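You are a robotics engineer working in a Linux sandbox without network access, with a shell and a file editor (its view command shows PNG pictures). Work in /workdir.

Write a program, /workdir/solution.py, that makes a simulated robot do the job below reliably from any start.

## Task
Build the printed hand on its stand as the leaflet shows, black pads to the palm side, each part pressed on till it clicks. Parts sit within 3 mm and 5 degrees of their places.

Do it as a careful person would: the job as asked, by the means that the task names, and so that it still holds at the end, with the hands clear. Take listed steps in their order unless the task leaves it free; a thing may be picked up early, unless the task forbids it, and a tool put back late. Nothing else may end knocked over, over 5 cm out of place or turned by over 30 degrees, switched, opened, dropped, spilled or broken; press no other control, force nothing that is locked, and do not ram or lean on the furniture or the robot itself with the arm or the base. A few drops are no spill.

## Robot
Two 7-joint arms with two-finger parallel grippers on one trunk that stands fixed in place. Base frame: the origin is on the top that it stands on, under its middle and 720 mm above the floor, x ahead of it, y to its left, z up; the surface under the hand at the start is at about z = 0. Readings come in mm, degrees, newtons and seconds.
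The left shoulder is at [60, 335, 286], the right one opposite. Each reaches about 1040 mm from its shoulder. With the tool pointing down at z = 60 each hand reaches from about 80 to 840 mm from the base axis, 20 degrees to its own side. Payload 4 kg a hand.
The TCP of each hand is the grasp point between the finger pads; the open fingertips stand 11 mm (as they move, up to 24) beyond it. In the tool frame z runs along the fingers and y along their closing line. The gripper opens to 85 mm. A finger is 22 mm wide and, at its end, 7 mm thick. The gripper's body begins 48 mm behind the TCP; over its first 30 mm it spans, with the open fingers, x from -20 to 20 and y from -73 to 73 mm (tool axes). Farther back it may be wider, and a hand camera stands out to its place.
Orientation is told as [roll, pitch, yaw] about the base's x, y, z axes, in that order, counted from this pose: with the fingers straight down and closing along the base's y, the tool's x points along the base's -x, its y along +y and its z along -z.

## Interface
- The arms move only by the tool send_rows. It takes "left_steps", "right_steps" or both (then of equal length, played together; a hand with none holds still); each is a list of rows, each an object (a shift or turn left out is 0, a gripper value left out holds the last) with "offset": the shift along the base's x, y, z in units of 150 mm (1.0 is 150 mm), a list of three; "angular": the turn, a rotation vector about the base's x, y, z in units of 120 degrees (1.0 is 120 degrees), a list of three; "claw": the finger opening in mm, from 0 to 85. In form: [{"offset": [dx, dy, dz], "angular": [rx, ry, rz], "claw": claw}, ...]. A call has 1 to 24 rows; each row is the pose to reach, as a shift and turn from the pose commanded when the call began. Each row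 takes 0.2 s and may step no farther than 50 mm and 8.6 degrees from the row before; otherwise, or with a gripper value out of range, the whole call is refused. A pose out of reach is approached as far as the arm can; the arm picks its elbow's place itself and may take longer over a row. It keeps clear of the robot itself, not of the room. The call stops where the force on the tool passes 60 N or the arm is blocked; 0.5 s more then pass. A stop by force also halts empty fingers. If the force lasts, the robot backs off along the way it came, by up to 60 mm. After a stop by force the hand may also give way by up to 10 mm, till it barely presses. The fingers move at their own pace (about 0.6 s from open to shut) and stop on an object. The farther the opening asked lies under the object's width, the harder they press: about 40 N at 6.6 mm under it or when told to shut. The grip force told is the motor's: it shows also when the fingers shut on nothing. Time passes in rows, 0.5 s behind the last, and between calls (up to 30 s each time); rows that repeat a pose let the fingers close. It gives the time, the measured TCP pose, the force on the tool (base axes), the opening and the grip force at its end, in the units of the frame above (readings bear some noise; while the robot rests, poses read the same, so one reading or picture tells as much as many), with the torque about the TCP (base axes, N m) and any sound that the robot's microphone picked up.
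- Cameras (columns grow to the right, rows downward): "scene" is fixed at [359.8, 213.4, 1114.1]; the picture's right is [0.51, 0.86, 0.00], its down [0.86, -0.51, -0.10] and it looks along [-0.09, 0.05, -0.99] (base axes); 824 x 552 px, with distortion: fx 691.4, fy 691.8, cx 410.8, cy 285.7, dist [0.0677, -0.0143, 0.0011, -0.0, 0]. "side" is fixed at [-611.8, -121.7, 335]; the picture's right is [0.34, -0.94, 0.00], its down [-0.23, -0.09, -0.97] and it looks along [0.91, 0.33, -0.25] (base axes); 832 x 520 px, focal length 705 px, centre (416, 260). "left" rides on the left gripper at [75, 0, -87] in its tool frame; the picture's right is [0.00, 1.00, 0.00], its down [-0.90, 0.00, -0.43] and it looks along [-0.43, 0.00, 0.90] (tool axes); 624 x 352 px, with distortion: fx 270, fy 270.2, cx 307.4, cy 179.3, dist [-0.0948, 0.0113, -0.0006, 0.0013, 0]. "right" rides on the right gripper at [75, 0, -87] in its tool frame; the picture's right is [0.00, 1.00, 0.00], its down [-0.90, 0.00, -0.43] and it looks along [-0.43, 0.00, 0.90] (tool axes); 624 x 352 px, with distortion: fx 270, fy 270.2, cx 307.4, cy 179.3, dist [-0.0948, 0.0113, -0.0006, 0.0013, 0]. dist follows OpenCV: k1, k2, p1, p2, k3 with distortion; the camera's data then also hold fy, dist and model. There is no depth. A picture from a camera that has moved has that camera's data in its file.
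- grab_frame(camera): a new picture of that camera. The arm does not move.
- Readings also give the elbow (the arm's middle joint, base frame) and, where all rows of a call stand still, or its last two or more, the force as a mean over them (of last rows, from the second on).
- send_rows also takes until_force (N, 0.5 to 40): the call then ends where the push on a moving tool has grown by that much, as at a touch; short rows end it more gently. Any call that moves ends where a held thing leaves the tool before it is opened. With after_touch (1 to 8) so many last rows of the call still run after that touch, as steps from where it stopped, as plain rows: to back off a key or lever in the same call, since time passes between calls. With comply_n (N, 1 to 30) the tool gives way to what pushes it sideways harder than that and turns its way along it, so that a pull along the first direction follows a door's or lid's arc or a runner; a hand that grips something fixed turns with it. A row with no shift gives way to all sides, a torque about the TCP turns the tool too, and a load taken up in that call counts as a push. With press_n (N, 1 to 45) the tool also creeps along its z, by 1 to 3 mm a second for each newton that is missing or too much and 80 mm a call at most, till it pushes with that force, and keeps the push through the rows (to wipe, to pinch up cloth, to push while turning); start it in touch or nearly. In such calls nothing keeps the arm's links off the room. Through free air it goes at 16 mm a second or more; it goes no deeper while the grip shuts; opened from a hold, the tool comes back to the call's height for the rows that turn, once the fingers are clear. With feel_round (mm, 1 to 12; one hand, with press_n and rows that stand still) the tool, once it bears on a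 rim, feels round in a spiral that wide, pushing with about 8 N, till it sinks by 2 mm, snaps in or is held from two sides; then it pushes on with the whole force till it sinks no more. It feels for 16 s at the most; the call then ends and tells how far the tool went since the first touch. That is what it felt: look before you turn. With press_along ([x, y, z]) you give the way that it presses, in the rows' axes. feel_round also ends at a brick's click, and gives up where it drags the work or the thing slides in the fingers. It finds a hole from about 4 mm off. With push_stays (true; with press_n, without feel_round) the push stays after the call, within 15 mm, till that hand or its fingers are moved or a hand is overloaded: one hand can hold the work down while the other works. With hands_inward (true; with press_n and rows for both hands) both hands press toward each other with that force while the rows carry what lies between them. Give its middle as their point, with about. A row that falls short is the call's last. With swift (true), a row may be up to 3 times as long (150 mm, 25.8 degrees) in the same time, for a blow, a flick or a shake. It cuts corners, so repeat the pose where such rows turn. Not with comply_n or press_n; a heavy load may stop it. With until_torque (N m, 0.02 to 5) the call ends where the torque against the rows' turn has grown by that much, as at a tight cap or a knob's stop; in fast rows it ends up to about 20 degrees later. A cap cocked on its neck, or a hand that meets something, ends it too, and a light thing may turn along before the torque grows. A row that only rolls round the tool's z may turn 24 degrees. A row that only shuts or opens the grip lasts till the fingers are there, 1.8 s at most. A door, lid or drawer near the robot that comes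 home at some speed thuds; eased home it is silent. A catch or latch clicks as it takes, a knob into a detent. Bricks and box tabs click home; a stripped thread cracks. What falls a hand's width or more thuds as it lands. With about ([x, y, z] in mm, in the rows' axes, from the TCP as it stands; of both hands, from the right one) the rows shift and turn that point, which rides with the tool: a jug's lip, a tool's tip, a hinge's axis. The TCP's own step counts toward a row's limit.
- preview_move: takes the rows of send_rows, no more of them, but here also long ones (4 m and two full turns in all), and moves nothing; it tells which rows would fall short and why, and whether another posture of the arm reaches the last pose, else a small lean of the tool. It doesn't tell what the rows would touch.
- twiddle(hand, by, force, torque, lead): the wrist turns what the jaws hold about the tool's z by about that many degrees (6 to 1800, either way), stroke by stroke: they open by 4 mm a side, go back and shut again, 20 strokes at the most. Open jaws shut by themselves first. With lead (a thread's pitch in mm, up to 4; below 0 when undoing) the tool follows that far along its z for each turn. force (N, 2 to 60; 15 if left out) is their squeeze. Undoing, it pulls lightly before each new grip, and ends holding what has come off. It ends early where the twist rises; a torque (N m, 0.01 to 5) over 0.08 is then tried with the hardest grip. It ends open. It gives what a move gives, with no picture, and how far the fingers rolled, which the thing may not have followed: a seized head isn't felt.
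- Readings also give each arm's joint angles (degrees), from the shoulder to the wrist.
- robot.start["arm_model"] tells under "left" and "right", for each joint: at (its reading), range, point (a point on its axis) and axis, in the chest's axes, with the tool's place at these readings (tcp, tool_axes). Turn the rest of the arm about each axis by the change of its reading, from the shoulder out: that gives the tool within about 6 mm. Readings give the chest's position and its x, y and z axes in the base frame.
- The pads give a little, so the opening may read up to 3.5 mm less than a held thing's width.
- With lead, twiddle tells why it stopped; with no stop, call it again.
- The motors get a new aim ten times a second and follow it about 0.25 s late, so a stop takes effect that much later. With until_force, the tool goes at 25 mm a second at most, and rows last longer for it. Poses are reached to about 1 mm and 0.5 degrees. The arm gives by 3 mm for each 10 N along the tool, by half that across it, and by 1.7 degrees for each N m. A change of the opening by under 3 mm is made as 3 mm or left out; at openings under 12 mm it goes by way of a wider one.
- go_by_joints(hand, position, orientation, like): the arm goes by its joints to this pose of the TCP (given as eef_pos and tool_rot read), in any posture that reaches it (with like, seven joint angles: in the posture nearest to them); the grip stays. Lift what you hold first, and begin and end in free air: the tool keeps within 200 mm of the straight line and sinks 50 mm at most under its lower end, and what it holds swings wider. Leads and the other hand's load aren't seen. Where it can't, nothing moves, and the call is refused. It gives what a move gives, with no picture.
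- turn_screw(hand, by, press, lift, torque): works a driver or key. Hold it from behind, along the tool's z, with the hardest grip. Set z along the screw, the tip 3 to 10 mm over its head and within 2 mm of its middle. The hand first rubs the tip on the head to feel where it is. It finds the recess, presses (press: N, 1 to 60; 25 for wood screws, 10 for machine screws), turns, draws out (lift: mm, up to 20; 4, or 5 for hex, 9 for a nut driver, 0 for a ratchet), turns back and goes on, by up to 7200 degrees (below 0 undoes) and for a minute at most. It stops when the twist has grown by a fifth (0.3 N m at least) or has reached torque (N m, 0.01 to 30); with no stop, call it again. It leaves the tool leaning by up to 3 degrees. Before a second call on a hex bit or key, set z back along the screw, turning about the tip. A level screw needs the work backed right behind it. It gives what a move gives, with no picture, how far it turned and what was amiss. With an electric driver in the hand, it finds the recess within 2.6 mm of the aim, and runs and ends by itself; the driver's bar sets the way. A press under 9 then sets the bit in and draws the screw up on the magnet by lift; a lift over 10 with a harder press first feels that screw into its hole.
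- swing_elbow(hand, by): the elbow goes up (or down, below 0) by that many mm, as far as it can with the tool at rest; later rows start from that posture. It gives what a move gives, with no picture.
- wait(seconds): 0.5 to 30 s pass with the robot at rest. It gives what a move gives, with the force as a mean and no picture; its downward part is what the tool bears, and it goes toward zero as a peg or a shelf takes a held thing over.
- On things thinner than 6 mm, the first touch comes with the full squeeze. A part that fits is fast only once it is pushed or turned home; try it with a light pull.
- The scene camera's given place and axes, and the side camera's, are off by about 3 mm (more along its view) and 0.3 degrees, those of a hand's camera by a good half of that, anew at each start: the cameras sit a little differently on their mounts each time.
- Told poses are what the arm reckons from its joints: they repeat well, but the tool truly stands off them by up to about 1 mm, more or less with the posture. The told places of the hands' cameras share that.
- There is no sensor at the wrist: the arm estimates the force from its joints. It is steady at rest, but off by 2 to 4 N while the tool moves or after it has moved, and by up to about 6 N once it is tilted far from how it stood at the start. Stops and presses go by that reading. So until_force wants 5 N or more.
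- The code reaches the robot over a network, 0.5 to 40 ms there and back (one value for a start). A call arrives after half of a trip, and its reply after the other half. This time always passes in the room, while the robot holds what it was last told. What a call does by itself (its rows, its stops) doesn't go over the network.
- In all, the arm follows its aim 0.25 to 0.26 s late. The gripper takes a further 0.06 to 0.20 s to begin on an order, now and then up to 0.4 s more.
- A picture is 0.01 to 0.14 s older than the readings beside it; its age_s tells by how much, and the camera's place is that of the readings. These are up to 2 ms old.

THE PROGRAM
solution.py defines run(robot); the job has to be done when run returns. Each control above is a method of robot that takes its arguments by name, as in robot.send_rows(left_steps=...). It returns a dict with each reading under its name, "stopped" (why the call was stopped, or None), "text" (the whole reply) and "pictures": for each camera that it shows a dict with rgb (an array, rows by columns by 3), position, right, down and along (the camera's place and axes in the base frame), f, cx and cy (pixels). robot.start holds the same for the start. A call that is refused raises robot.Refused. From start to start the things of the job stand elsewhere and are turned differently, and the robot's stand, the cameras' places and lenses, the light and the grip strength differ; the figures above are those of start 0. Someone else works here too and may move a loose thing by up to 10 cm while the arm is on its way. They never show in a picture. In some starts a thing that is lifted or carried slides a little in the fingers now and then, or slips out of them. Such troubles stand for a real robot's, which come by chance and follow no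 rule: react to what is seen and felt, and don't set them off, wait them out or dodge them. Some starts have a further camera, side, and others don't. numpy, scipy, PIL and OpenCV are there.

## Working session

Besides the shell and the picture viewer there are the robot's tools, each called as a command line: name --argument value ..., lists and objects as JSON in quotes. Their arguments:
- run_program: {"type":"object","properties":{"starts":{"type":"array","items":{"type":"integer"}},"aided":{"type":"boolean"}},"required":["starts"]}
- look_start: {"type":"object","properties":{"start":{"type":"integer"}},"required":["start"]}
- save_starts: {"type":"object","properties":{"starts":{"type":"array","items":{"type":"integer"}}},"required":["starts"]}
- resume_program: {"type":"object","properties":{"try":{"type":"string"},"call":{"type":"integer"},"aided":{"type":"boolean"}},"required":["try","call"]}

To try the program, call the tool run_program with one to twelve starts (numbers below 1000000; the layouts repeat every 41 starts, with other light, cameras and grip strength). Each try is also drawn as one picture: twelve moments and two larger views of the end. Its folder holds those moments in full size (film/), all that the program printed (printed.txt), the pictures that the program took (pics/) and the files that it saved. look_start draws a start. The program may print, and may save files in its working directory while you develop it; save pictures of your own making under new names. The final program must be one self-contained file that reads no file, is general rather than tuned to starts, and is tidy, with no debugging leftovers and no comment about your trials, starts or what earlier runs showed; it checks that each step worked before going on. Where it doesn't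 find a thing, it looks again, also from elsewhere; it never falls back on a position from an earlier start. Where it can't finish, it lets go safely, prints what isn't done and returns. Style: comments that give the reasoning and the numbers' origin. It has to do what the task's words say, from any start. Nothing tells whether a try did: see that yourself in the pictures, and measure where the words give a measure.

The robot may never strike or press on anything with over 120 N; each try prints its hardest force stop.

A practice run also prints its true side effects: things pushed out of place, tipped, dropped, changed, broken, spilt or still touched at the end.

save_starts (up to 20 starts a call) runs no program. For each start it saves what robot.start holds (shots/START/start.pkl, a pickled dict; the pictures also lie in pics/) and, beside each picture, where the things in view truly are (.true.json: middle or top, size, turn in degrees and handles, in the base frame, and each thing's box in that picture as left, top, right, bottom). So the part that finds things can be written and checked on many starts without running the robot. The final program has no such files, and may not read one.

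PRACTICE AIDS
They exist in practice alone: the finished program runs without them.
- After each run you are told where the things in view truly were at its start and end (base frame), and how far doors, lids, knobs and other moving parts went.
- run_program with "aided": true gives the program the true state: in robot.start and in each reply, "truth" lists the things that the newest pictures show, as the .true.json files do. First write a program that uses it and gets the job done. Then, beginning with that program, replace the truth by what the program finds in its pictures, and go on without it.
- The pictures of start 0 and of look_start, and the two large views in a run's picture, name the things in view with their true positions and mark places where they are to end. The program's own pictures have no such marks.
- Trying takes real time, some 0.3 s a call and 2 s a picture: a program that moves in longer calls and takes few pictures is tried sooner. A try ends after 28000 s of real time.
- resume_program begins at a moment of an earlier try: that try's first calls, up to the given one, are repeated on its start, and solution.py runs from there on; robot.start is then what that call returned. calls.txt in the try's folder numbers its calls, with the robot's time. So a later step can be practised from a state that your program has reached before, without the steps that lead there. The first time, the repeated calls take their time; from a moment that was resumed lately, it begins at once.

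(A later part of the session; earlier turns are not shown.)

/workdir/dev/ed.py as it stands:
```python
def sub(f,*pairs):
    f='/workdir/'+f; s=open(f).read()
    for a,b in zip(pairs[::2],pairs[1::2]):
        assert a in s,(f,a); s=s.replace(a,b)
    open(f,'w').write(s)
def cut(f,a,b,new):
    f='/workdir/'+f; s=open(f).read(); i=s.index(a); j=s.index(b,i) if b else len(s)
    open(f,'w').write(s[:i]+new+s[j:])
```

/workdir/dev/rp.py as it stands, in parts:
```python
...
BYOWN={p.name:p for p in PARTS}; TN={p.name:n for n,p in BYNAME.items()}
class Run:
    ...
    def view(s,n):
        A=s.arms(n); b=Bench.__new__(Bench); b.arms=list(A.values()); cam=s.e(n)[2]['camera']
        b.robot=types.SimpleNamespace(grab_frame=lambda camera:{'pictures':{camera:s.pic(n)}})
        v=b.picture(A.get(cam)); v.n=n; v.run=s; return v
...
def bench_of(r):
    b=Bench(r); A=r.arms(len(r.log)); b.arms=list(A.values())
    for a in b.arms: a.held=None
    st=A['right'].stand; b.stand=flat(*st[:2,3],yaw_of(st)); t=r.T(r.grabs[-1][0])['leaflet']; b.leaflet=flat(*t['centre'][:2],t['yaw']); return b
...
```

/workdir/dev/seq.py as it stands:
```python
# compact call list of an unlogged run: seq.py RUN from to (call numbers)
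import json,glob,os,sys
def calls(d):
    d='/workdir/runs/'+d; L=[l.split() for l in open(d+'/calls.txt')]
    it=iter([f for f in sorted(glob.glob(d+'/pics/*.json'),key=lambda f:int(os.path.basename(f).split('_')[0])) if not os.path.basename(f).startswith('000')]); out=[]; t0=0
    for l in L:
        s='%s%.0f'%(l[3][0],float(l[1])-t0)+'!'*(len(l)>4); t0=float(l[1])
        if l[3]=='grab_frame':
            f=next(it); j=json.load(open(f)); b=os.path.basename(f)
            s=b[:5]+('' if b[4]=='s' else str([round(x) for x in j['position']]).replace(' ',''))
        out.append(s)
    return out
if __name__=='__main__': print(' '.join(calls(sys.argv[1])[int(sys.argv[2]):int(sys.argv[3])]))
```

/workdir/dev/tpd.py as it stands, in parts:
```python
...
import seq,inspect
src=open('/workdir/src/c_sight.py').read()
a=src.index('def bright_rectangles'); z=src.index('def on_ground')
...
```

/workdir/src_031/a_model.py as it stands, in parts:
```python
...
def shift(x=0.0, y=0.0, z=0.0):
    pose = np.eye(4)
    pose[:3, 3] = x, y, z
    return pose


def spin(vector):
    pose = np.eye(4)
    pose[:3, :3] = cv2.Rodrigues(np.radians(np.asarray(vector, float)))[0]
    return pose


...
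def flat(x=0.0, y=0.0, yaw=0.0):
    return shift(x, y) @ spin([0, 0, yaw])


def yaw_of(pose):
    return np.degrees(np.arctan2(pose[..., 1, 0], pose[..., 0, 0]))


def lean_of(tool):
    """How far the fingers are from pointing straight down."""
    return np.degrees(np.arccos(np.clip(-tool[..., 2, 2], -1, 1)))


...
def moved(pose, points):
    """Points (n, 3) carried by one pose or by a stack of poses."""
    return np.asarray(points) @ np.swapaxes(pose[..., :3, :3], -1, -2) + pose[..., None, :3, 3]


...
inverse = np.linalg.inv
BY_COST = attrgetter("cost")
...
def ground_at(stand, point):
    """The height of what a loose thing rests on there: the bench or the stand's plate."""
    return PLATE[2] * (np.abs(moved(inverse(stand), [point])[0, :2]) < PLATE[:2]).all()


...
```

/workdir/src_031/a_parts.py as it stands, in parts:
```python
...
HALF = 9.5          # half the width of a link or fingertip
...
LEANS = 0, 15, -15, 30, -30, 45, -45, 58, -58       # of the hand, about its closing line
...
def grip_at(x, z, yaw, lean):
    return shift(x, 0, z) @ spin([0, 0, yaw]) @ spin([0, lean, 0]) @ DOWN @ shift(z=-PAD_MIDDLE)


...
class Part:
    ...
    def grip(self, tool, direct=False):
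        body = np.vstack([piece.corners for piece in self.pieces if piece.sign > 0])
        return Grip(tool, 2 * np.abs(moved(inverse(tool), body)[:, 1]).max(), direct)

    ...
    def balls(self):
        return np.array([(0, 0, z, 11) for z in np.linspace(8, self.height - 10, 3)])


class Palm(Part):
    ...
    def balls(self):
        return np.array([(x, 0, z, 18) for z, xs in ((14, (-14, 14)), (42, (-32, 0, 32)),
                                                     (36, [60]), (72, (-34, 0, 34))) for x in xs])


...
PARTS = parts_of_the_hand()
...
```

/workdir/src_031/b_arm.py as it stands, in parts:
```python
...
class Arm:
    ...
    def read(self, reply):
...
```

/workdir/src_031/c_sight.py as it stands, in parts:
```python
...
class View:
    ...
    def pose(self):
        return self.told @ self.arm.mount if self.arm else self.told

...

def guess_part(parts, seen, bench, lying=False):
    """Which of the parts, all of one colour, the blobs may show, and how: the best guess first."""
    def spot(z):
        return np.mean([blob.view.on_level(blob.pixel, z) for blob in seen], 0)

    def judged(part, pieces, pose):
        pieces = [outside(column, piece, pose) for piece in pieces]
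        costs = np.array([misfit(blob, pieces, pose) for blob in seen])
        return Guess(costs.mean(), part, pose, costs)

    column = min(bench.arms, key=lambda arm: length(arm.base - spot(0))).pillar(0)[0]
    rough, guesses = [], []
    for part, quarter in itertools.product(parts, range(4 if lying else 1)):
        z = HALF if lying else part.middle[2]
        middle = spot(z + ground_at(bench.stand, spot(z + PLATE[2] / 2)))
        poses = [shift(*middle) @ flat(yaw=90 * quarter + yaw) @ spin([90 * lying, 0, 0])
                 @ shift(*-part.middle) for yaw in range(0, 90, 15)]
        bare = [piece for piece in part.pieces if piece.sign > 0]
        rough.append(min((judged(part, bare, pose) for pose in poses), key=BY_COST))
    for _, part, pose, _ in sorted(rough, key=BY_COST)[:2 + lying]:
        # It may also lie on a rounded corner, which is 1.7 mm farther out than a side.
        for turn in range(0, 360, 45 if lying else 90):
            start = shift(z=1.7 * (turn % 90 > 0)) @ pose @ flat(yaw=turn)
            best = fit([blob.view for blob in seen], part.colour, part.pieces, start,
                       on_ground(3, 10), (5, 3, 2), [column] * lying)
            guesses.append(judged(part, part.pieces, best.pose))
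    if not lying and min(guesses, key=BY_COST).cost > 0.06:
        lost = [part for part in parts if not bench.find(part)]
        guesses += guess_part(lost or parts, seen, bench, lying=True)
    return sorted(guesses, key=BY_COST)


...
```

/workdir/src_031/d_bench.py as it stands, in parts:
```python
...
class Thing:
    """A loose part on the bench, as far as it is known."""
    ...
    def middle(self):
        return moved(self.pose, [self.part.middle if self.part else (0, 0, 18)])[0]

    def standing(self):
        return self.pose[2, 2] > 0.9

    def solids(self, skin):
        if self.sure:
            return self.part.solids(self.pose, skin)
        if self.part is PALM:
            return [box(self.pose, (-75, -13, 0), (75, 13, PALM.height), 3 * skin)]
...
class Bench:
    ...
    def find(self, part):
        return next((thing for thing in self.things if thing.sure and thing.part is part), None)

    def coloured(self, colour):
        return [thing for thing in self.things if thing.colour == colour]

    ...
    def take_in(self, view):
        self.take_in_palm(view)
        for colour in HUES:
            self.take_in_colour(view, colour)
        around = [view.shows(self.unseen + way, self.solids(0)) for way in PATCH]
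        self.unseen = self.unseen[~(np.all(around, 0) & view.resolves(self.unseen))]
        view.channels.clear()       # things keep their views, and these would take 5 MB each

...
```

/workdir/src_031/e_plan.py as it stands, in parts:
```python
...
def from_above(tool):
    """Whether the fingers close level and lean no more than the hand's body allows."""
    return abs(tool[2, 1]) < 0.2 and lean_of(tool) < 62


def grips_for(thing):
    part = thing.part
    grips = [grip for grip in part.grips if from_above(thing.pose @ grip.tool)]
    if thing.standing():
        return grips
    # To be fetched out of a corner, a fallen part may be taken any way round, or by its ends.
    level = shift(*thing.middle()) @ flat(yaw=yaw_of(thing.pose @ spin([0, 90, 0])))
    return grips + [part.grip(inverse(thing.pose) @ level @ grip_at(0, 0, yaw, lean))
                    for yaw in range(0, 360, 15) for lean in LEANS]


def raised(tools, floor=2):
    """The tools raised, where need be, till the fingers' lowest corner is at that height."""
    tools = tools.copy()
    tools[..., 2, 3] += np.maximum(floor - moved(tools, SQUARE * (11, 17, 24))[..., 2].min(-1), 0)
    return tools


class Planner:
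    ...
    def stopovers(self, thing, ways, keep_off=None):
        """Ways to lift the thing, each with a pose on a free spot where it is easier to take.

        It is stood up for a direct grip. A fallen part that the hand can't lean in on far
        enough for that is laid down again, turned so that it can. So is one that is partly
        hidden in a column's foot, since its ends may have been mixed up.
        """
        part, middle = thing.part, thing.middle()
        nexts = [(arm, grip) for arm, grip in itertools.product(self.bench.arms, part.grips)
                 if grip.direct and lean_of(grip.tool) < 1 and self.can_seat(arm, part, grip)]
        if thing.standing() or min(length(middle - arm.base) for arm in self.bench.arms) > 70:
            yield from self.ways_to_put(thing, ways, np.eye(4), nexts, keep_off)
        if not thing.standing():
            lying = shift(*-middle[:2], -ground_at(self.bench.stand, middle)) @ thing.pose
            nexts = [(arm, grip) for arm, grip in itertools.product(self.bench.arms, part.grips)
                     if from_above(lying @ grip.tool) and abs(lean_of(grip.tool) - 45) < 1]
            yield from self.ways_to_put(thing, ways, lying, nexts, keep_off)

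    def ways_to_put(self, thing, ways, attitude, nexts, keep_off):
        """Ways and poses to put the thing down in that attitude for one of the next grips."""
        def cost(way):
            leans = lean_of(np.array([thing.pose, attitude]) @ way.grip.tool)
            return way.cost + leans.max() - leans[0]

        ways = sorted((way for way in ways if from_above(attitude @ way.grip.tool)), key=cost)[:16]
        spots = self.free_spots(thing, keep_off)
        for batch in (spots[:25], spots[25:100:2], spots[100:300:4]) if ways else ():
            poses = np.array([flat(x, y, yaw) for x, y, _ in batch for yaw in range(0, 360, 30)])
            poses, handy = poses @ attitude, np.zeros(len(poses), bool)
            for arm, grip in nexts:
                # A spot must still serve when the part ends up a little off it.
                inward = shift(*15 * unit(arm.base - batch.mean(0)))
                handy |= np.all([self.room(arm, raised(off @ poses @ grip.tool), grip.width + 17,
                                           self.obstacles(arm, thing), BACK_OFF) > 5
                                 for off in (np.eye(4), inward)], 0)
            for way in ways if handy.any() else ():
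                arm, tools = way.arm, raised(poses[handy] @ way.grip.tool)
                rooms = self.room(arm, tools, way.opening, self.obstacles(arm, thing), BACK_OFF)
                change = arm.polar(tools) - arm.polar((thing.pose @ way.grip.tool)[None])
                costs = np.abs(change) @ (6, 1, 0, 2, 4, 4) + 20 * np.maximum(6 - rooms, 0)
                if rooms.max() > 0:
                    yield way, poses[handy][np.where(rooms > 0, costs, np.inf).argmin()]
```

```bash
cd /workdir; cat dev/hook.py dev/res.py dev/drop2.py dev/tsv.py dev/lie.py
```

```text
# ---- development hook
import pickle, sys, time, traceback
np.set_printoptions(suppress=True,precision=1,linewidth=200)
_TN={'palm':'white palm','thumb link':'red thumb link','thumb tip':'red thumb tip'}
class _Spy:
    def __init__(s,r):
        s._r=r; s.start=r.start; s.Refused=r.Refused; s.n=0; s.log=[]; s.T={}; s.tag=''; s.clock=0; s._note(r.start); s.extra={}
    def _note(s,r):
        for t in r.get('truth') or []: s.T[t['name']]=t
        s.clock=r.get('clock',s.clock)
    def __getattr__(s,name):
        f=getattr(s._r,name)
        def call(**k):
            s.n+=1
            try: r=f(**k)
            except s.Refused as e:
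                _p('REFUSED',name,e,k if name=='go_by_joints' else ''); s.log.append((s.n,name,k,str(e),s.tag,{})); raise
            s._note(r); c={a:b for a,b in r.items() if a not in('pictures','text')}; c['T']=dict(s.T)
            if name=='grab_frame': c['cam']={a:b for a,b in r['pictures'][k['camera']].items() if a!='rgb'}
            s.log.append((s.n,name,k,c,s.tag,{a.side:(a.pose,a.mount,a.stand,a.hold,a.held and a.held.name,a.opening) for a in _J.bench.arms}))
            odd={a:b for a,b in c.items() if b is not None and not a.startswith(('left_','right_','chest','clock','truth','stopped in','T','cam','taken','left joints','right joints'))}
            odd.pop('stops so far',0)
            if odd and 'as much as' not in str(odd) and 'it sank' not in str(odd): _p('  reply',name,str(odd).replace('; the commanded pose is now the measured one','')[:230])
            return r
        return call
def _p(*a): print(f'[{_S.n} {_S.clock:.0f}]',*a,file=_out,flush=True)
def _err(part,pose):
    t=_S.T.get(_TN.get(part.name,part.name))
    if not t: return ''
    c=moved(pose,[(14.3*(part is PALM),0,part.height/2)])[0]
    return f"err{(c-t['centre'])@pose[:3,:3]} yaw{wrap(yaw_of(pose)-t['yaw']):.0f} tilt{np.degrees(np.arccos(min(1,pose[2,2]))):.0f}/{t['tilt']}"
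def _wrap(cls,name,after):
    f=getattr(cls,name)
    def g(self,*a,**k):
        old=_S.tag; _S.tag=name
        try: r=f(self,*a,**k)
        except Setback as e:
            if name in('add','get_bearings','empty_hands'): _p('SETBACK',e)
            raise
        finally: _S.tag=old
        m=after(self,r,*a)
        if m: _p(name,m)
        return r
    setattr(cls,name,g)
def _six(p): return np.r_[p[:3,3],spin_of(p)]
_fit=fit
def fit(*a,**k):
    global _F
    _F=_fit(*a,**k); return _F
def _things(j): return ' '.join(t.colour[0]+(str(t.part.step) if t.part else '')+'?%d,%d'%tuple(t.pose[:2,3]) for t in j.bench.things if not t.sure)+f' sure {sum(t.sure for t in j.bench.things)}+{len(j.bench.built)}'
def _surv(j,r,part):
    if part is PALM:
        for t in j.bench.things:
            if t.sure: _p('   ',t.part.name,_err(t.part,t.pose),len(t.eyes))
    return part.name+' '+_things(j)
_wrap(Job,'calibrate',lambda j,r,arm,*a:f"{arm.side} mount {_six(arm.mount).round(2).tolist()} stand {_six(arm.stand).round(2).tolist()} leaflet {_six(inverse(flat(*_S.T['leaflet']['centre'][:2],_S.T['leaflet']['yaw']))@j.bench.leaflet) if 'leaflet' in _S.T else ''} {_things(j)}")
_wrap(Job,'survey',_surv)
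_wrap(Job,'inspect',lambda j,r,*a:f'{r} {j.busy and j.busy.side} '+_things(j))
_wrap(Job,'search',lambda j,r,*a:f'{r} {len(j.bench.unseen)} '+_things(j))
_wrap(Job,'recheck',lambda j,r,arm,t:f'{_err(t.part,t.pose)} {_F[2]:.2f}')
_wrap(Job,'measure_hold',lambda j,r,arm:f'{_err(arm.held,arm.pose@arm.hold)} {_F[2]:.2f} change {_six(inverse(_S.log[-1][5][arm.side][3])@arm.hold)[[0,2,4]]} w{arm.opening}')
_wrap(Job,'lift',lambda j,r,t,w:f'{r} {t.part.name} {w.arm.side} lean{lean_of(w.grip.tool):.0f}/{lean_of(w.arm.pose):.0f} wid{w.grip.width:.0f} open{w.opening} cost{w.cost:.0f} w{w.arm.opening}')
_wrap(Job,'set_down',lambda j,r,*a:_things(j))
_wrap(Job,'press_on',lambda j,r,arm:f'{j.bench.built[-1].name} {_err(j.bench.built[-1],arm.stand@j.bench.built[-1].seat)}')
_wrap(Job,'add',lambda *a:None); _wrap(Job,'empty_hands',lambda *a:None)
def _at(a,r,*x):
    if a.held and _S.tag=='press_on' and r is not False: return f"{str(r)[-5:] if len(str(r))<9 else 'FEEL'} at {(inverse(a.stand@a.held.seat)@a.pose@a.hold)[:3,3]} F{_S.log[-1][3][a.side+'_wrist_force']}"
_wrap(Arm,'touch',_at); _wrap(Arm,'press',_at)
_run=run
def run(robot):
    global _S,_J,_out,Job
    _out=open('out.txt','w'); _S=_Spy(robot); _J=Job(_S); t=time.time()
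    try:
        Job=lambda r:_J; _run(_S)
    except BaseException as e: traceback.print_exc(file=_out); print('CRASH',repr(e))
    print('built',len(_J.bench.built),'clock',_S.clock,'real',round(time.time()-t),'cpu',round(time.process_time()))
    pickle.dump(_S.log,open('log.pkl','wb')); pickle.dump({k:v for k,v in robot.start.items()},open('start.pkl','wb')); _out.close()
# ---- resume hook (practice only)
_KEEP={'arm_model': {'left': {'at': [-3.4, 20.92, 36.41, 89.06, -12.72, 74.21, -138.56], 'range': [[-175.0, 175.0], [-126.0, 126.0], [-175.0, 175.0], [2.0, 145.0], [-175.0, 175.0], [-117.0, 117.0], [-175.0, 175.0]], 'point': [[60.0, 330.0, -128.3], [59.7, 335.4, 0.0], [134.3, 346.2, 196.5], [213.1, 345.7, 391.7], [367.2, 473.6, 333.7], [443.7, 541.0, 304.8], [443.8, 540.9, 137.4]], 'axis': [[0.0, 0.0, -1.0], [-0.0592, 0.9982, 0.0], [0.3565, 0.0211, 0.9341], [-0.6012, 0.7705, 0.212], [0.721, 0.6373, -0.272], [-0.6623, 0.7493, 0.0002], [0.0, 0.0002, -1.0]], 'slides': [False, False, False, False, False, False, False], 'tcp': [443.8, 541.0, -4.7], 'tool_axes': [[-1.0, -0.0007, 0.0], [-0.0007, 1.0, 0.0002], [0.0, 0.0002, -1.0]]}, 'right': {'at': [47.07, 25.25, -1.9, 84.14, 0.79, 70.77, 130.73], 'range': [[-175.0, 175.0], [-126.0, 126.0], [-175.0, 175.0], [2.0, 145.0], [-175.0, 175.0], [-117.0, 117.0], [-175.0, 175.0]], 'point': [[60.0, -330.0, -128.3], [63.9, -333.7, 0.0], [129.7, -272.3, 190.3], [186.1, -202.4, 380.7], [310.1, -49.6, 311.6], [375.4, 26.0, 276.5], [374.9, 25.9, 109.0]], 'axis': [[0.0, 0.0, 1.0], [-0.7322, 0.6811, 0.0], [-0.2906, -0.3123, -0.9045], [-0.7521, 0.6589, 0.0141], [-0.6181, -0.7127, 0.3317], [-0.7552, 0.6555, 0.0011], [0.0025, 0.0012, 1.0]], 'slides': [False, False, False, False, False, False, False], 'tcp': [374.5, 25.7, -33.0], 'tool_axes':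 [[-1.0, 0.0039, 0.0025], [0.0039, 1.0, -0.0012], [-0.0025, -0.0012, -1.0]]}}, 'chest position': [-0.2, 0.1, 285.9], 'chest axes': [[1.0, 0.0, 0.0], [0.0, 1.0, 0.0], [0.0, 0.0, 1.0]]}
_CAL=[[[[0.9999996224595974, 0.0007288825074339815, -0.0004730866231071582, 0.7211528532478587], [-0.0007269225697012606, 0.9999912076884713, 0.004129906697558278, -0.6263796121428278], [0.0004760926803313599, -0.004129561241007882, 0.9999913599925334, -3.2163178470637455], [0.0, 0.0, 0.0, 1.0]], [[-0.7090636521875582, 0.7051444796255881, 0.0, 295.0412137216526], [-0.7051444796255881, -0.7090636521875582, 0.0, 200.12458907340402], [0.0, 0.0, 1.0, -0.11370246106694537], [0.0, 0.0, 0.0, 1.0]]], [[[0.9999967864409023, -0.0013927628761858408, 0.0021183293981447884, -0.9421747877798589], [0.0013867493266526466, 0.9999950123462013, 0.002837641454761288, -0.017445022748330312], [-0.0021222709943252652, -0.002834694743966248, 0.9999937302161125, -0.2446466029835176], [0.0, 0.0, 0.0, 1.0]], [[-0.710925888877433, 0.7032669340469745, 0.0, 295.595732485658], [-0.7032669340469745, -0.710925888877433, 0.0, 201.0940803642431], [0.0, 0.0, 0.9999999999999996, 0.005235224016023468], [0.0, 0.0, 0.0, 1.0]]]]
_LEAF=[[-0.754709580222772, 0.6560590289905073, 0.0, 552.0], [-0.6560590289905073, -0.754709580222772, 0.0, 79.0], [0.0, 0.0, 1.0, 0.0], [0.0, 0.0, 0.0, 1.0]]
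_N=9
def _bearings(j):
    b=j.bench; b.leaflet=np.array(_LEAF); b.built=PARTS[:_N]
    for a,(m,s) in zip(b.arms,_CAL): a.mount,a.stand=np.array(m),np.array(s); b.stand=a.stand
    for a in b.arms: j.plan.choose_rest(a)
    j.busy=max(b.arms,key=lambda a:length((a.pose-j.plan.rests[a][0])[:3,3]))
Job.get_bearings=_bearings
_run2=run
def run(robot):
    robot.start.update(_KEEP); robot.start['pictures']={c:robot.grab_frame(camera=c)['pictures'][c] for c in('left','right')}
    _run2(robot)
# ---- forced drops (practice only)
_carry=Job.carry; _dropped=set()
def _carry2(j,arm,pose):
    g=np.random.default_rng(_S.n); part=arm.held
    if _S.tag=='press_on' and part not in _dropped and part is not PALM and g.uniform()<0.5:
        _dropped.add(part); goal=pose@inverse(arm.hold); kind=g.uniform()
        if kind<0.4:
            for _ in range(60):
                p=arm.stand@shift(g.uniform(-85,100),g.uniform(-55,55),g.uniform(35,110)); tool=p@inverse(arm.hold)
                tool=tool@spin([g.uniform(-20,20),g.uniform(-30,30),0]); S=j.plan.obstacles(arm)
                if distance(moved(tool@arm.hold,part.balls()[:,:3]),S).min()>18 and j.plan.room(arm,tool[None],32,S,55)[0]>6 and j.travel(arm,tool): break
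        else:
            route=j.plan.route(arm,goal,j.plan.obstacles(arm,resting=False))
            if not route: return _carry(j,arm,pose)
            k=g.integers(len(route))
            for p,q in route[:k]: arm.swing(p,q)
            q=arm.joints+g.uniform(0.1,0.85)*(route[k][1]-arm.joints); arm.swing(arm.forward(q[None])[0][0]@spin([0,g.uniform(-8,8),0]),q)
        arm.fingers(part.width+10); arm.fingers(0); _p('DROPPED',part.name,arm.pose[:3,3]); raise Setback('dropped')
    _carry(j,arm,pose)
Job.carry=_carry2
from un import *
import seq
def one(run):
    u=Un(run); e=u.calib(); b=u.b; true={t.part:t for t in b.things}; b.things=[]; C=seq.calls(run)
    k=next(i for i,c in enumerate(C) if i>45 and c[0]=='s' and '_' not in c and C[i+1][0]=='s' and '_' not in C[i+1]); last=max(int(c[:3]) for c in C[:k] if '_' in c)
    hist=[]
    for f in u.F[u.first:]:
        if int(f[:3])>last: break
        b.take_in(u.view(f))
        hist.append({p:'S' if b.find(p) else '?' if p in true and any(t.colour==p.colour and length((t.middle()-true[p].middle())[:2])<25 for t in b.things) else '.' for p in PARTS})
    out=[run+' extra '+str([(t.colour,t.middle()[:2].round().tolist(),len(t.eyes)) for t in b.things if not t.sure])]
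    for p in PARTS:
        s=''.join(h[p] for h in hist)
        if 'S' not in s[:30]: out.append(f"   {p.name:18} {true[p].middle()[:2].round().tolist() if p in true else None} {s}")
    return '\n'.join(out)
from multiprocessing import Pool
for l in Pool(2).imap(one,sys.argv[1:]): print(l,flush=True)
from fake import *
def one(seed):
    g=np.random.default_rng(seed); n=seed%41; r=Fake(n); j=FJob(r); j.n=n; j.log=['']; j.bench.look=lambda *a:None; t0=time.time()
    j.get_bearings(); b=j.bench; k=g.integers(1,15); part=PARTS[k]; b.built=PARTS[:k]
    old=b.find(part); src=old.middle() if old else b.stand[:3,3]
    b.things=[t for t in b.things if t.part not in PARTS[:k+1]]
    S=b.solids(0); del S[5]
    while True:
        c=src+g.uniform()*(b.stand[:3,3]-src)+g.normal(0,70,3); c[2]=HALF+ground_at(b.stand,c); roll=g.integers(8)*45; c[2]+=1.7*(roll%90>0)
        P=shift(*c)@flat(yaw=g.uniform(0,360))@spin([90,0,0])@flat(yaw=roll)@shift(*-part.middle)
        ax=moved(P,[(0,0,z) for z in np.linspace(6,part.top-4,5)]); a=moved(inverse(b.stand),[c])[0,:2]
        if distance(ax,S).min()>10 and (c[2]>14 or distance(ax*(1,1,.5),b.solids(0)).min()>9) and (a>TABLE_LOW+10).all() and (a<TABLE_HIGH).all(): break
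    b.things.append(Thing(part.colour,P,part)); gap=distance(ax*(1,1,.5),b.solids(0,b.things[-1:])).min()
    try:
        for i in range(6):
            j.add(part)
            if part in b.built: break
    except (Setback,AssertionError) as e: j.log.append(repr(e)[-30:])
    return part in b.built,f'{seed} {part.name} {c.round()} st{a.round()} gap{gap:.0f} cpu{time.time()-t0:.0f} '+' '.join(j.log)
if __name__=='__main__':
    from multiprocessing import Pool
    for ok,l in Pool(2).imap(one,[int(a) for a in sys.argv[1:]]): print('ok' if ok else 'FAIL',l[:150],flush=True)
```

```bash
cd /workdir/dev; export OMP_NUM_THREADS=1 OPENBLAS_NUM_THREADS=1; python - <<'E'
from ed import *
sub('src/c_sight.py',
'''def guess_part(parts, seen, bench, lying=False):
    """Which of the parts, all of one colour, the blobs may show, and how: the best guess first."""
''',
'''def guess_part(parts, seen, bench, tilt=0):
    """Which of the parts, all of one colour, the blobs may show, and how: the best guess first.

    Where none fits well upright they are tried lying, and at last a fingertip on its head.
    """
''',
'''    rough, guesses = [], []
    for part, quarter''','''    lying, rough, guesses = tilt == 90, [], []
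    for part, quarter''',
'spin([90 * lying, 0, 0])','spin([tilt, 0, 0])',
'''    if not lying and min(guesses, key=BY_COST).cost > 0.06:
        lost = [part for part in parts if not bench.find(part)]
        guesses += guess_part(lost or parts, seen, bench, lying=True)
''',
'''    if tilt < 180 and min(guesses, key=BY_COST).cost > 0.06:
        lost = [part for part in parts if not bench.find(part)] or parts
        guesses += guess_part([part for part in lost if not (lying and part.pegged)], seen, bench,
                              tilt + 90)
''')
E
cat > t_up.py <<'E'
from rp import *
import sol
r=Run('032_start32813'); part=BYOWN['orange fingertip']; b=bench_of(r); b.built=PARTS[:PARTS.index(part)]
_g=sol.guess_part
def g(parts,seen,bench,tilt=0):
    out=_g(parts,seen,bench,tilt)
    if not tilt and parts[0].colour=='orange':
        best={}
        for x in out: best.setdefault(round(np.degrees(np.arccos(np.clip(x.pose[2,2],-1,1)))),x)
        print('   ',{k:(round(x.cost,3),round(yaw_of(x.pose))) for k,x in best.items()})
    return out
sol.guess_part=g
for e in r.grabs:
    if 647<=e[0]<=690:
        b.take_in(r.view(e[0])); print(e[0],[(t.middle().round(1).tolist(),t.sure,t.sights,round(t.pose[2,2],1)) for t in b.coloured('orange')])
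        for t in b.coloured('orange'):
            if t.sure: b.things.remove(t)
E
python t_up.py
```

```text
649 [([275.7, -359.2, 18.0], False, 0, np.float64(1.0))]
    {180: (np.float64(0.097), -68), 90: (np.float64(0.109), -141), 0: (np.float64(0.137), -153)}
652 [([272.7, -354.9, 12.5], False, 1, np.float64(-1.0))]
    {180: (np.float64(0.079), -68), 90: (np.float64(0.185), 65), 0: (np.float64(0.226), 108)}
655 [([272.6, -355.0, 12.5], True, 2, np.float64(-1.0))]
    {180: (np.float64(0.078), 113), 90: (np.float64(0.105), -155), 0: (np.float64(0.132), -155)}
658 [([272.1, -354.6, 12.5], False, 1, np.float64(-1.0))]
    {180: (np.float64(0.089), 117), 0: (np.float64(0.215), 179), 90: (np.float64(0.275), 73)}
660 [([271.9, -352.8, 12.5], True, 2, np.float64(-1.0))]
    {180: (np.float64(0.068), -68), 90: (np.float64(0.103), -117), 0: (np.float64(0.114), 27)}
664 [([271.4, -353.6, 12.5], False, 1, np.float64(-1.0))]
    {180: (np.float64(0.063), 113), 0: (np.float64(0.286), 14), 90: (np.float64(0.322), -124)}
668 [([271.5, -353.6, 12.5], True, 2, np.float64(-1.0))]
    {180: (np.float64(0.075), 112), 90: (np.float64(0.1), 52), 0: (np.float64(0.11), -154)}
671 [([271.7, -354.7, 12.5], False, 1, np.float64(-1.0))]
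673 [([271.7, -354.7, 12.5], False, 1, np.float64(-1.0))]
674 [([271.7, -354.7, 12.5], False, 1, np.float64(-1.0))]
    {180: (np.float64(0.075), 113), 90: (np.float64(0.137), -106), 0: (np.float64(0.14), -51)}
676 [([271.5, -354.9, 12.5], False, 2, np.float64(-1.0))]
    {180: (np.float64(0.077), 112), 90: (np.float64(0.177), 21), 0: (np.float64(0.218), -70)}
678 [([271.9, -354.9, 12.5], True, 3, np.float64(-1.0))]
    {180: (np.float64(0.1), -69), 90: (np.float64(0.111), 64), 0: (np.float64(0.135), -155)}
680 [([273.0, -355.0, 12.5], False, 1, np.float64(-1.0))]
    {180: (np.float64(0.084), 110), 90: (np.float64(0.138), -122), 0: (np.float64(0.138), -66)}
682 [([272.9, -354.9, 12.5], False, 2, np.float64(-1.0))]
    {180: (np.float64(0.083), 111), 90: (np.float64(0.129), -147), 0: (np.float64(0.15), -78)}
684 [([272.7, -354.9, 12.5], True, 3, np.float64(-1.0))]
686 []
688 []
690 []
```

```bash
cd /workdir/dev; export OMP_NUM_THREADS=1 OPENBLAS_NUM_THREADS=1; cat fake.py; grep -n "standing()" ../src/*.py
```

```text
"""kinematic fake robot + fake perception, to try the planner on all layouts"""
import sol
from sol import *
STANDS=json.load(open('/workdir/dev/stands.json'))
class Fake:
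    class Refused(Exception): pass
    def __init__(s,n):
        s.start=start(n); s.a={h:Arm(s,h) for h in('left','right')}; s.clock=0; s.joints=0
    def reply(s):
        r={'stopped':None}
        for h,a in s.a.items():
            r[h+'_eef_pos']=a.pose[:3,3].copy(); r[h+'_tool_rot']=Rotation.from_matrix((a.pose@DOWN)[:3,:3]).as_euler('xyz',degrees=True); r[h+'_joint angles']=a.joints; r[h+'_grip_width']=a.opening
        return r
    def send_rows(s,left_steps=None,right_steps=None,**kw):
        a=s.a['left' if left_steps else 'right']; p0=a.pose
        for r in left_steps or right_steps:
            p=spin(np.array(r['angular'])*120)@p0; p[:3,3]=p0[:3,3]+np.array(r['offset'])*150
            assert length((p-a.pose)[:3,3])<50 and length(spin_of(p@inverse(a.pose)))<8.6,(length((p-a.pose)[:3,3]),length(spin_of(p@inverse(a.pose))))
            a.pose=p; a.joints=a.follow(a.joints[None],p[None])[0][0]; s.clock+=.2
            if 'claw' in r: a.opening=r['claw'] or s.width
        s.clock+=.5
        r=s.reply()
        if 'press_n' in kw: r['heard']='snap'
        return r
    def go_by_joints(s,hand,like,position,orientation):
        a=s.a[hand]; s.clock+=.8+np.abs(a.joints-like).max()/20; a.joints=np.array(like); s.joints+=1
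        a.pose=shift(*position); a.pose[:3,:3]=Rotation.from_euler('xyz',orientation,degrees=True).as_matrix()@DOWN[:3,:3]; return s.reply()
class FJob(Job):
    def get_bearings(s):
        b=s.bench; x,y,a=STANDS[str(s.n%41)]; b.stand=flat(x,y,round(a/45)*45); T=truth(s.n); b.leaflet=flat(*T['leaflet']['centre'][:2],T['leaflet']['yaw'])
        for n,p in BYNAME.items():
            if n in T:
                t=Thing(p.colour,tpose(T[n]),p); t.sure=True; b.things.append(t)
        for arm in b.arms:
            arm.stand=b.stand; arm.move(arm.line(shift(z=max(0,350-arm.aim[2,3]))@arm.aim),WIDE); s.plan.choose_rest(arm)
        for arm in sorted(b.arms,key=lambda arm:-arm.aim[1,3]*np.sign(arm.base[1])): s.rest(arm)
    def survey(s,part):
        for t in s.bench.things: t.sure=True
        s.bench.robot.width=part.width
        return s.bench.find(part)
    def add(s,part):
        if not s.survey(part): s.bench.built.append(part); s.log.append('?'); return
        Job.add(s,part)
    def recover(s): raise RuntimeError
    def recheck(s,*a): pass
    def measure_hold(s,*a): return 0
    def sits(s,*a): return True
    def travel(s,*a,**k):
        r=Job.travel(s,*a,**k)
        if not r: s.log[-1]+='!'
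        return r
    def lift(s,t,w):
        s.bench.robot.width=w.grip.width
        s.log.append(w.arm.side[0]+('%d'%round(lean_of(w.grip.tool)) if lean_of(w.grip.tool)>1 else '')+('s' if w.grip.width>t.part.width+1 else '')+('' if w.cost<106 else '(%d)'%w.cost)); return Job.lift(s,t,w)
    def set_down(s,*a): s.log[-1]+='>'; Job.set_down(s,*a)
def go(n):
    r=Fake(n); j=FJob(r); j.n=n; j.log=['']; j.bench.look=lambda *a:None; t=time.time()
    sol.print=lambda *a:j.log.append(str(a[0])) if str(a[0]) not in j.log else None
    try: j.work()
    except (Setback,RuntimeError,AssertionError) as e: j.log.append(repr(e))
    return f'{n} built {len(j.bench.built)} t={r.clock:.0f} J{r.joints} cpu={time.time()-t:.0f} '+' '.join(x for x in j.log if len(x)>1)[:170]
if __name__=='__main__':
    from multiprocessing import Pool
    for l in Pool(2).imap(go,[int(a) for a in sys.argv[1:]] or range(41)): print(l,flush=True)
_touch=Arm.touch
Arm.touch=lambda a,goal,force,step=5:_touch(a,shift(z=12)@goal if (force,step)==(6,5) else goal,force,step)
../src/d_bench.py:59:                axes = np.s_[:3, 1 if self.standing() else 2:3]
../src/e_plan.py:21:    if thing.standing():
../src/e_plan.py:276:        if not thing.standing() or thing.pose[2, 3] > 3:
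../src/e_plan.py:311:        if thing.standing() or min(length(middle - arm.base) for arm in self.bench.arms) > 70:
../src/e_plan.py:313:        if not thing.standing():
../src/f_job.py:198:            if thing.standing() or best.missed > 0.5:
```

```bash
cd /workdir/dev; export OMP_NUM_THREADS=1 OPENBLAS_NUM_THREADS=1; python - <<'E'
from ed import *
sub('src/d_bench.py',
'''        return self.pose[2, 2] > 0.9

''','''        return self.pose[2, 2] > 0.9

    def lying(self):
        return abs(self.pose[2, 2]) <= 0.9

''')
sub('src/e_plan.py',
'''    level = shift(*thing.middle()) @ flat(yaw=yaw_of(thing.pose @ spin([0, 90, 0])))
''','''    heading = yaw_of(thing.pose @ spin([0, 90 * thing.lying(), 0]))
    level = shift(*thing.middle()) @ flat(yaw=heading)
''',
'''        hidden in a column's foot, since its ends may have been mixed up.
''','''        hidden in a column's foot, since its ends may have been mixed up. One that stands on its
        head is turned over in two goes, by way of one of its sides.
''',
'''        if not thing.standing():
            lying = shift(*-middle[:2], -ground_at(self.bench.stand, middle)) @ thing.pose
            nexts''','''        if thing.lying():
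            sides = [shift(*-middle[:2], -ground_at(self.bench.stand, middle)) @ thing.pose]
        else:
            sides = [shift(z=HALF) @ spin([90, 0, 0]) @ flat(yaw=yaw) @ shift(*-part.middle)
                     for yaw in range(0, 360, 90) if not thing.standing()]
        for lying in sides:
            nexts''')
s=open('lie.py').read()
s=s.replace("k=g.integers(1,15)","k=g.choice([2,11,12,13,14])").replace("c[2]=HALF+ground_at(b.stand,c); roll=g.integers(8)*45","c[2]=part.middle[2]+ground_at(b.stand,c); roll=0").replace("spin([90,0,0])","spin([180,0,0])").replace("c[2]>14","c[2]>16")
open('head.py','w').write(s)
E
python -c "
from sol import *
print([(i,p.name) for i,p in enumerate(PARTS) if not p.pegged])"; time python head.py $(seq 1 30)
```

```text
[(2, 'thumb tip'), (11, 'yellow fingertip'), (12, 'orange fingertip'), (13, 'green fingertip'), (14, 'blue fingertip')]
ok 1 orange fingertip [318. 117.  12.] st[43. 74.] gap29 cpu12  l122(164)> l45> l
ok 2 blue fingertip [ 329. -225.   13.] st[75. 62.] gap20 cpu10  r135> l45> r
ok 3 blue fingertip [ 389. -216.   13.] st[-35. 121.] gap41 cpu16  r150> r45> r
ok 4 green fingertip [ 288. -115.   12.] st[-134.   21.] gap69 cpu13  l122> l45> l
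ok 5 green fingertip [292. -18.  12.] st[-132.   25.] gap67 cpu13  l135> l45> l
FAIL 6 orange fingertip [167.  52.  12.] st[  -1. -101.] gap56 cpu3  can't be gripped where it is")
ok 7 blue fingertip [361. -27.  13.] st[-122.   95.] gap76 cpu13  l150> l45> r
FAIL 8 green fingertip [122. 227.  12.] st[ 23. -95.] gap50 cpu2  can't be gripped where it is")
FAIL 9 orange fingertip [122. 278.  12.] st[  66. -177.] gap34 cpu1  can't be gripped where it is")
ok 10 green fingertip [213. 532.  12.] st[-331.   -4.] gap206 cpu9  l135> l45> l
ok 11 thumb tip [309. 140.  22.] st[60. 42.] gap-2 cpu11  r135> r45> r
FAIL 12 green fingertip [185. 119.  12.] st[-69. -82.] gap38 cpu2  can't be gripped where it is")
ok 13 blue fingertip [ 363. -283.   21.] st[57. 40.] gap-2 cpu9  r135(136)> l45> r
ok 14 thumb tip [278. 273.  14.] st[-39. -63.] gap18 cpu8  l135(148)> l45> l
ok 15 blue fingertip [ 151. -199.   13.] st[  49. -116.] gap71 cpu13  l150> r45> r
ok 16 orange fingertip [286. 114.  20.] st[-64.  19.] gap-1 cpu11  r150(136)> l45> l
ok 17 green fingertip [338. 136.  12.] st[15. 75.] gap30 cpu14  l122(174)> l45> l
ok 18 blue fingertip [335. 205.  13.] st[44. 68.] gap23 cpu10  l135> l45> l
ok 19 orange fingertip [161. 161.  12.] st[-61. -56.] gap11 cpu19  r150(138)> l45> r
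ok 20 blue fingertip [367.   0.  13.] st[-151.   99.] gap85 cpu13  r135> r45> r
ok 21 yellow fingertip [108.  11.  12.] st[  38. -159.] gap59 cpu17  r150> r45> l
ok 22 green fingertip [  52. -192.   12.] st[  93. -165.] gap91 cpu13  l135> r45> r
ok 23 thumb tip [199.  -7.  14.] st[214.  79.] gap19 cpu13  r150> l45> l
ok 24 yellow fingertip [ 351. -332.   12.] st[83. -4.] gap18 cpu11  r135> l45> r
ok 25 orange fingertip [260. 357.  12.] st[ -86. -136.] gap93 cpu14  l135> r45> l
ok 26 blue fingertip [383. 221.  13.] st[-177.   48.] gap112 cpu10  l135> l45> l
ok 27 thumb tip [ 216. -134.   14.] st[284. -51.] gap28 cpu14  l150> r45> r
FAIL 28 green fingertip [144. 139.  12.] st[-40. -74.] gap29 cpu8  l15> can't be gripped where it is")
ok 29 blue fingertip [188. 226.  13.] st[-126.  -29.] gap61 cpu12  l135> l45> l
FAIL 30 thumb tip [ 196. -159.   22.] st[ 59. -22.] gap-2 cpu16  ls> l15> l15> l> can't be gripped where it is")
real	2m48.644s
user	5m20.978s
sys	0m0.428s
```

```bash
cd /workdir/dev; export OMP_NUM_THREADS=1 OPENBLAS_NUM_THREADS=1; python - <<'E'
from ed import *
cut('src/e_plan.py','def grips_for(thing):','def raised(',
'''def fallen_grip(thing, yaw, lean):
    """A grip round a fallen part's middle. The yaw is counted from where its foot lies."""
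    heading = yaw_of(thing.pose @ spin([0, 90 * thing.lying(), 0]))
    tool = shift(*thing.middle()) @ grip_at(0, 0, heading + yaw, lean)
    return thing.part.grip(inverse(thing.pose) @ tool)


def grips_for(thing):
    grips = [grip for grip in thing.part.grips if from_above(thing.pose @ grip.tool)]
    if thing.standing():
        return grips
    # To be fetched out of a corner, a fallen part may be taken any way round, or by its ends.
    return grips + [fallen_grip(thing, yaw, lean) for yaw in range(0, 360, 15) for lean in LEANS]


''')
cut('src/e_plan.py','        if thing.lying():\n            sides','    def ways_to_put(',
'''        if thing.standing():
            return
        sides = [shift(z=HALF) @ spin([90, 0, 0]) @ flat(yaw=yaw) @ shift(*-part.middle)
                 for yaw in range(0, 360, 90) if not thing.lying()]
        as_it_is = shift(*-middle[:2], -ground_at(self.bench.stand, middle)) @ thing.pose
        for attitude in sides + [as_it_is]:
            there = Thing(part.colour, attitude, part)
            nexts = [(arm, fallen_grip(there, yaw, lean))
                     for arm in self.bench.arms for yaw, lean in ((0, -45), (180, 45))]
            yield from self.ways_to_put(thing, ways, attitude, nexts, keep_off)

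''')
sub('src/e_plan.py','is laid down again, turned','is put down again, turned')
E
python -c "
from sol import *
p=PARTS[5]; t=Thing(p.colour,flat(100,20,33)@shift(z=HALF)@spin([90,0,0])@flat(yaw=90),p)
print([lean_of(fallen_grip(t,*a).tool) for a in ((0,-45),(180,45))])"; time python head.py 6 8 9 12 28 30 31 32 33 34 35 36; time python lie.py $(seq 1 30) | grep -c '^ok'; cat near.py | head -20
```

```text
[np.float64(45.00000000000001), np.float64(45.0)]
ok 6 orange fingertip [167.  52.  12.] st[  -1. -101.] gap56 cpu14  r180> l135> r45> l
ok 8 green fingertip [122. 227.  12.] st[ 23. -95.] gap50 cpu16  r165> l135> l45> l
ok 9 orange fingertip [122. 278.  12.] st[  66. -177.] gap34 cpu10  r150s> r122> l45> r
ok 12 green fingertip [185. 119.  12.] st[-69. -82.] gap38 cpu16  r180> r135> l45> l
ok 28 green fingertip [144. 139.  12.] st[-40. -74.] gap29 cpu13  r180> l135> l45> l
ok 30 thumb tip [ 196. -159.   22.] st[ 59. -22.] gap-2 cpu11  l165s(159)> r135> l45> l
ok 31 orange fingertip [ 357. -338.   12.] st[192.  -3.] gap122 cpu9  r135> r45> r
ok 32 blue fingertip [230. 169.  21.] st[-19. -37.] gap-2 cpu15  r150s(148)> r122> l45> r
ok 33 blue fingertip [ 241. -145.   13.] st[-127.   51.] gap62 cpu12  r135> r45> r
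ok 34 thumb tip [199.  66.  14.] st[135. -18.] gap33 cpu7  r150> r45> r
ok 35 thumb tip [ 291. -104.   14.] st[204.  74.] gap58 cpu11  l150> r45> r
ok 36 yellow fingertip [276.  47.  12.] st[122.  94.] gap24 cpu8  l122(152)> l45> l
30
from fake import *
def case(seed):
    g=np.random.default_rng(seed); n=seed%41; r=Fake(n); j=FJob(r); j.n=n; j.log=['']; j.bench.look=lambda *a:None
    j.get_bearings(); b=j.bench; k=g.integers(1,15); part=PARTS[k]; b.built=PARTS[:k]
    b.things=[t for t in b.things if t.part not in PARTS[:k+1]]
    S=b.solids(0); del S[5]
    while True:
        kind=g.integers(3); o=[b.arms[0].base,b.arms[1].base,np.zeros(3)][kind]
        to=b.stand[:3,3]*g.uniform(0.3,1)+g.normal(0,150,3)*(1,1,0)-o; u=unit(to*(1,1,0))
        roll=g.integers(8)*45; yaw=g.uniform(0,360) if g.uniform()<.5 else np.degrees(np.arctan2(u[1],u[0]))+g.normal(0,20)+180*g.integers(2)
        for rad in np.arange(45,140,1.):
            c=o+u*rad; c[2]=HALF+1.7*(roll%90>0)
            P=shift(*c)@flat(yaw=yaw)@spin([90,0,0])@flat(yaw=roll)@shift(*-part.middle)
            ax=moved(P,[(0,0,z) for z in np.linspace(9,part.top-9,5)])
            if distance(ax,S).min()>8.5: break
        else: continue
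        a=moved(inverse(b.stand),[c])[0,:2]
        if (a>TABLE_LOW+10).all() and (a<TABLE_HIGH-10).all(): break
    b.things.append(Thing(part.colour,P,part))
    return j,part,f"{seed} {part.name} {'LRM'[kind]} dir{np.degrees(np.arctan2(u[1],u[0])):.0f} r{rad:.0f} ax{np.degrees(np.arccos(abs(P[:3,2]@u))):.0f}"
real	1m13.824s
user	2m21.890s
sys	0m0.304s

real	2m16.070s
user	4m23.722s
sys	0m0.429s
```

```bash
cd /workdir/dev; export OMP_NUM_THREADS=1 OPENBLAS_NUM_THREADS=1; python - <<'E'
from ed import *
cut('src/e_plan.py','        sides = [shift(z=HALF)','    def ways_to_put(',
'''        sides = [spin([90, 0, 0]) @ flat(yaw=yaw) for yaw in range(0, 360, 90)]
        for pose in ([] if thing.lying() else sides) + [thing.pose]:
            there = Thing(part.colour, grounded(part, pose), part)
            nexts = [(arm, fallen_grip(there, yaw, lean))
                     for arm in self.bench.arms for yaw, lean in ((0, -45), (180, 45))]
            yield from self.ways_to_put(thing, ways, there.pose, nexts, keep_off)

''')
sub('src/e_plan.py','def raised(tools','''def grounded(part, pose):
    """The part in that attitude, resting on the bench with its middle over the origin."""
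    balls, (x, y, _) = part.balls(), moved(pose, [part.middle])[0]
    return shift(-x, -y, (balls[:, 3] - moved(pose, balls[:, :3])[:, 2]).max()) @ pose


def raised(tools''')
E
sed -n '/def stopovers/,/def ways_to_put/p' ../src/e_plan.py; time python head.py 6 8 9 12 28 30 41 42 43 44 45 46 | cut -c1-140; time python lie.py $(seq 1 20) | grep -c '^ok'; time python near.py $(seq 1 20) | cut -c1-120 | grep -v '^ok'
```

```text
    def stopovers(self, thing, ways, keep_off=None):
        """Ways to lift the thing, each with a pose on a free spot where it is easier to take.

        It is stood up for a direct grip. A fallen part that the hand can't lean in on far
        enough for that is put down again, turned so that it can. So is one that is partly
        hidden in a column's foot, since its ends may have been mixed up. One that stands on its
        head is turned over in two goes, by way of one of its sides.
        """
        part, middle = thing.part, thing.middle()
        nexts = [(arm, grip) for arm, grip in itertools.product(self.bench.arms, part.grips)
                 if grip.direct and lean_of(grip.tool) < 1 and self.can_seat(arm, part, grip)]
        if thing.standing() or min(length(middle - arm.base) for arm in self.bench.arms) > 70:
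            yield from self.ways_to_put(thing, ways, np.eye(4), nexts, keep_off)
        if thing.standing():
            return
        sides = [spin([90, 0, 0]) @ flat(yaw=yaw) for yaw in range(0, 360, 90)]
        for pose in ([] if thing.lying() else sides) + [thing.pose]:
            there = Thing(part.colour, grounded(part, pose), part)
            nexts = [(arm, fallen_grip(there, yaw, lean))
                     for arm in self.bench.arms for yaw, lean in ((0, -45), (180, 45))]
            yield from self.ways_to_put(thing, ways, there.pose, nexts, keep_off)

    def ways_to_put(self, thing, ways, attitude, nexts, keep_off):
ok 6 orange fingertip [167.  52.  12.] st[  -1. -101.] gap56 cpu17  r180> l135> r45> l
ok 8 green fingertip [122. 227.  12.] st[ 23. -95.] gap50 cpu14  r165> l135> l45> l
ok 9 orange fingertip [122. 278.  12.] st[  66. -177.] gap34 cpu14  r150s> r122> l45> r
ok 12 green fingertip [185. 119.  12.] st[-69. -82.] gap38 cpu13  r180> r135> l45> l
ok 28 green fingertip [144. 139.  12.] st[-40. -74.] gap29 cpu15  r180> l135> l45> l
ok 30 thumb tip [ 196. -159.   22.] st[ 59. -22.] gap-2 cpu13  l165s(159)> r135> l45> l
ok 41 green fingertip [312. 274.  20.] st[-64. -40.] gap-1 cpu8  l135(143)> r45> l
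ok 42 thumb tip [347. 155.  14.] st[-4. 68.] gap23 cpu20  l180> l150> l45> l
ok 43 orange fingertip [223. 234.  12.] st[-384.  -44.] gap142 cpu10  r135> l45> l
ok 44 green fingertip [386. -13.  12.] st[-237.  119.] gap129 cpu10  l135> l45> l
ok 45 blue fingertip [279. -63.  13.] st[-187.   12.] gap122 cpu11  l150> l45> r
ok 46 orange fingertip [ 188. -283.   12.] st[134. -78.] gap77 cpu10  r135> r45> r
20
FAIL 6 short yellow link R dir132 r64 ax60 cpu0  can't be gripped where it is")
FAIL 8 yellow fingertip L dir-110 r58 ax26 cpu1  can't be gripped where it is")
FAIL 9 long blue link M dir117 r59 ax85 cpu1  can't be gripped where it is")
FAIL 10 yellow fingertip M dir99 r60 ax73 cpu1  can't be gripped where it is")
FAIL 17 yellow fingertip M dir-69 r61 ax19 cpu0  can't be gripped where it is")
real	1m23.966s
user	2m35.763s
sys	0m0.283s

real	1m22.306s
user	2m39.233s
sys	0m0.316s

real	0m53.891s
user	1m42.854s
sys	0m0.253s
```

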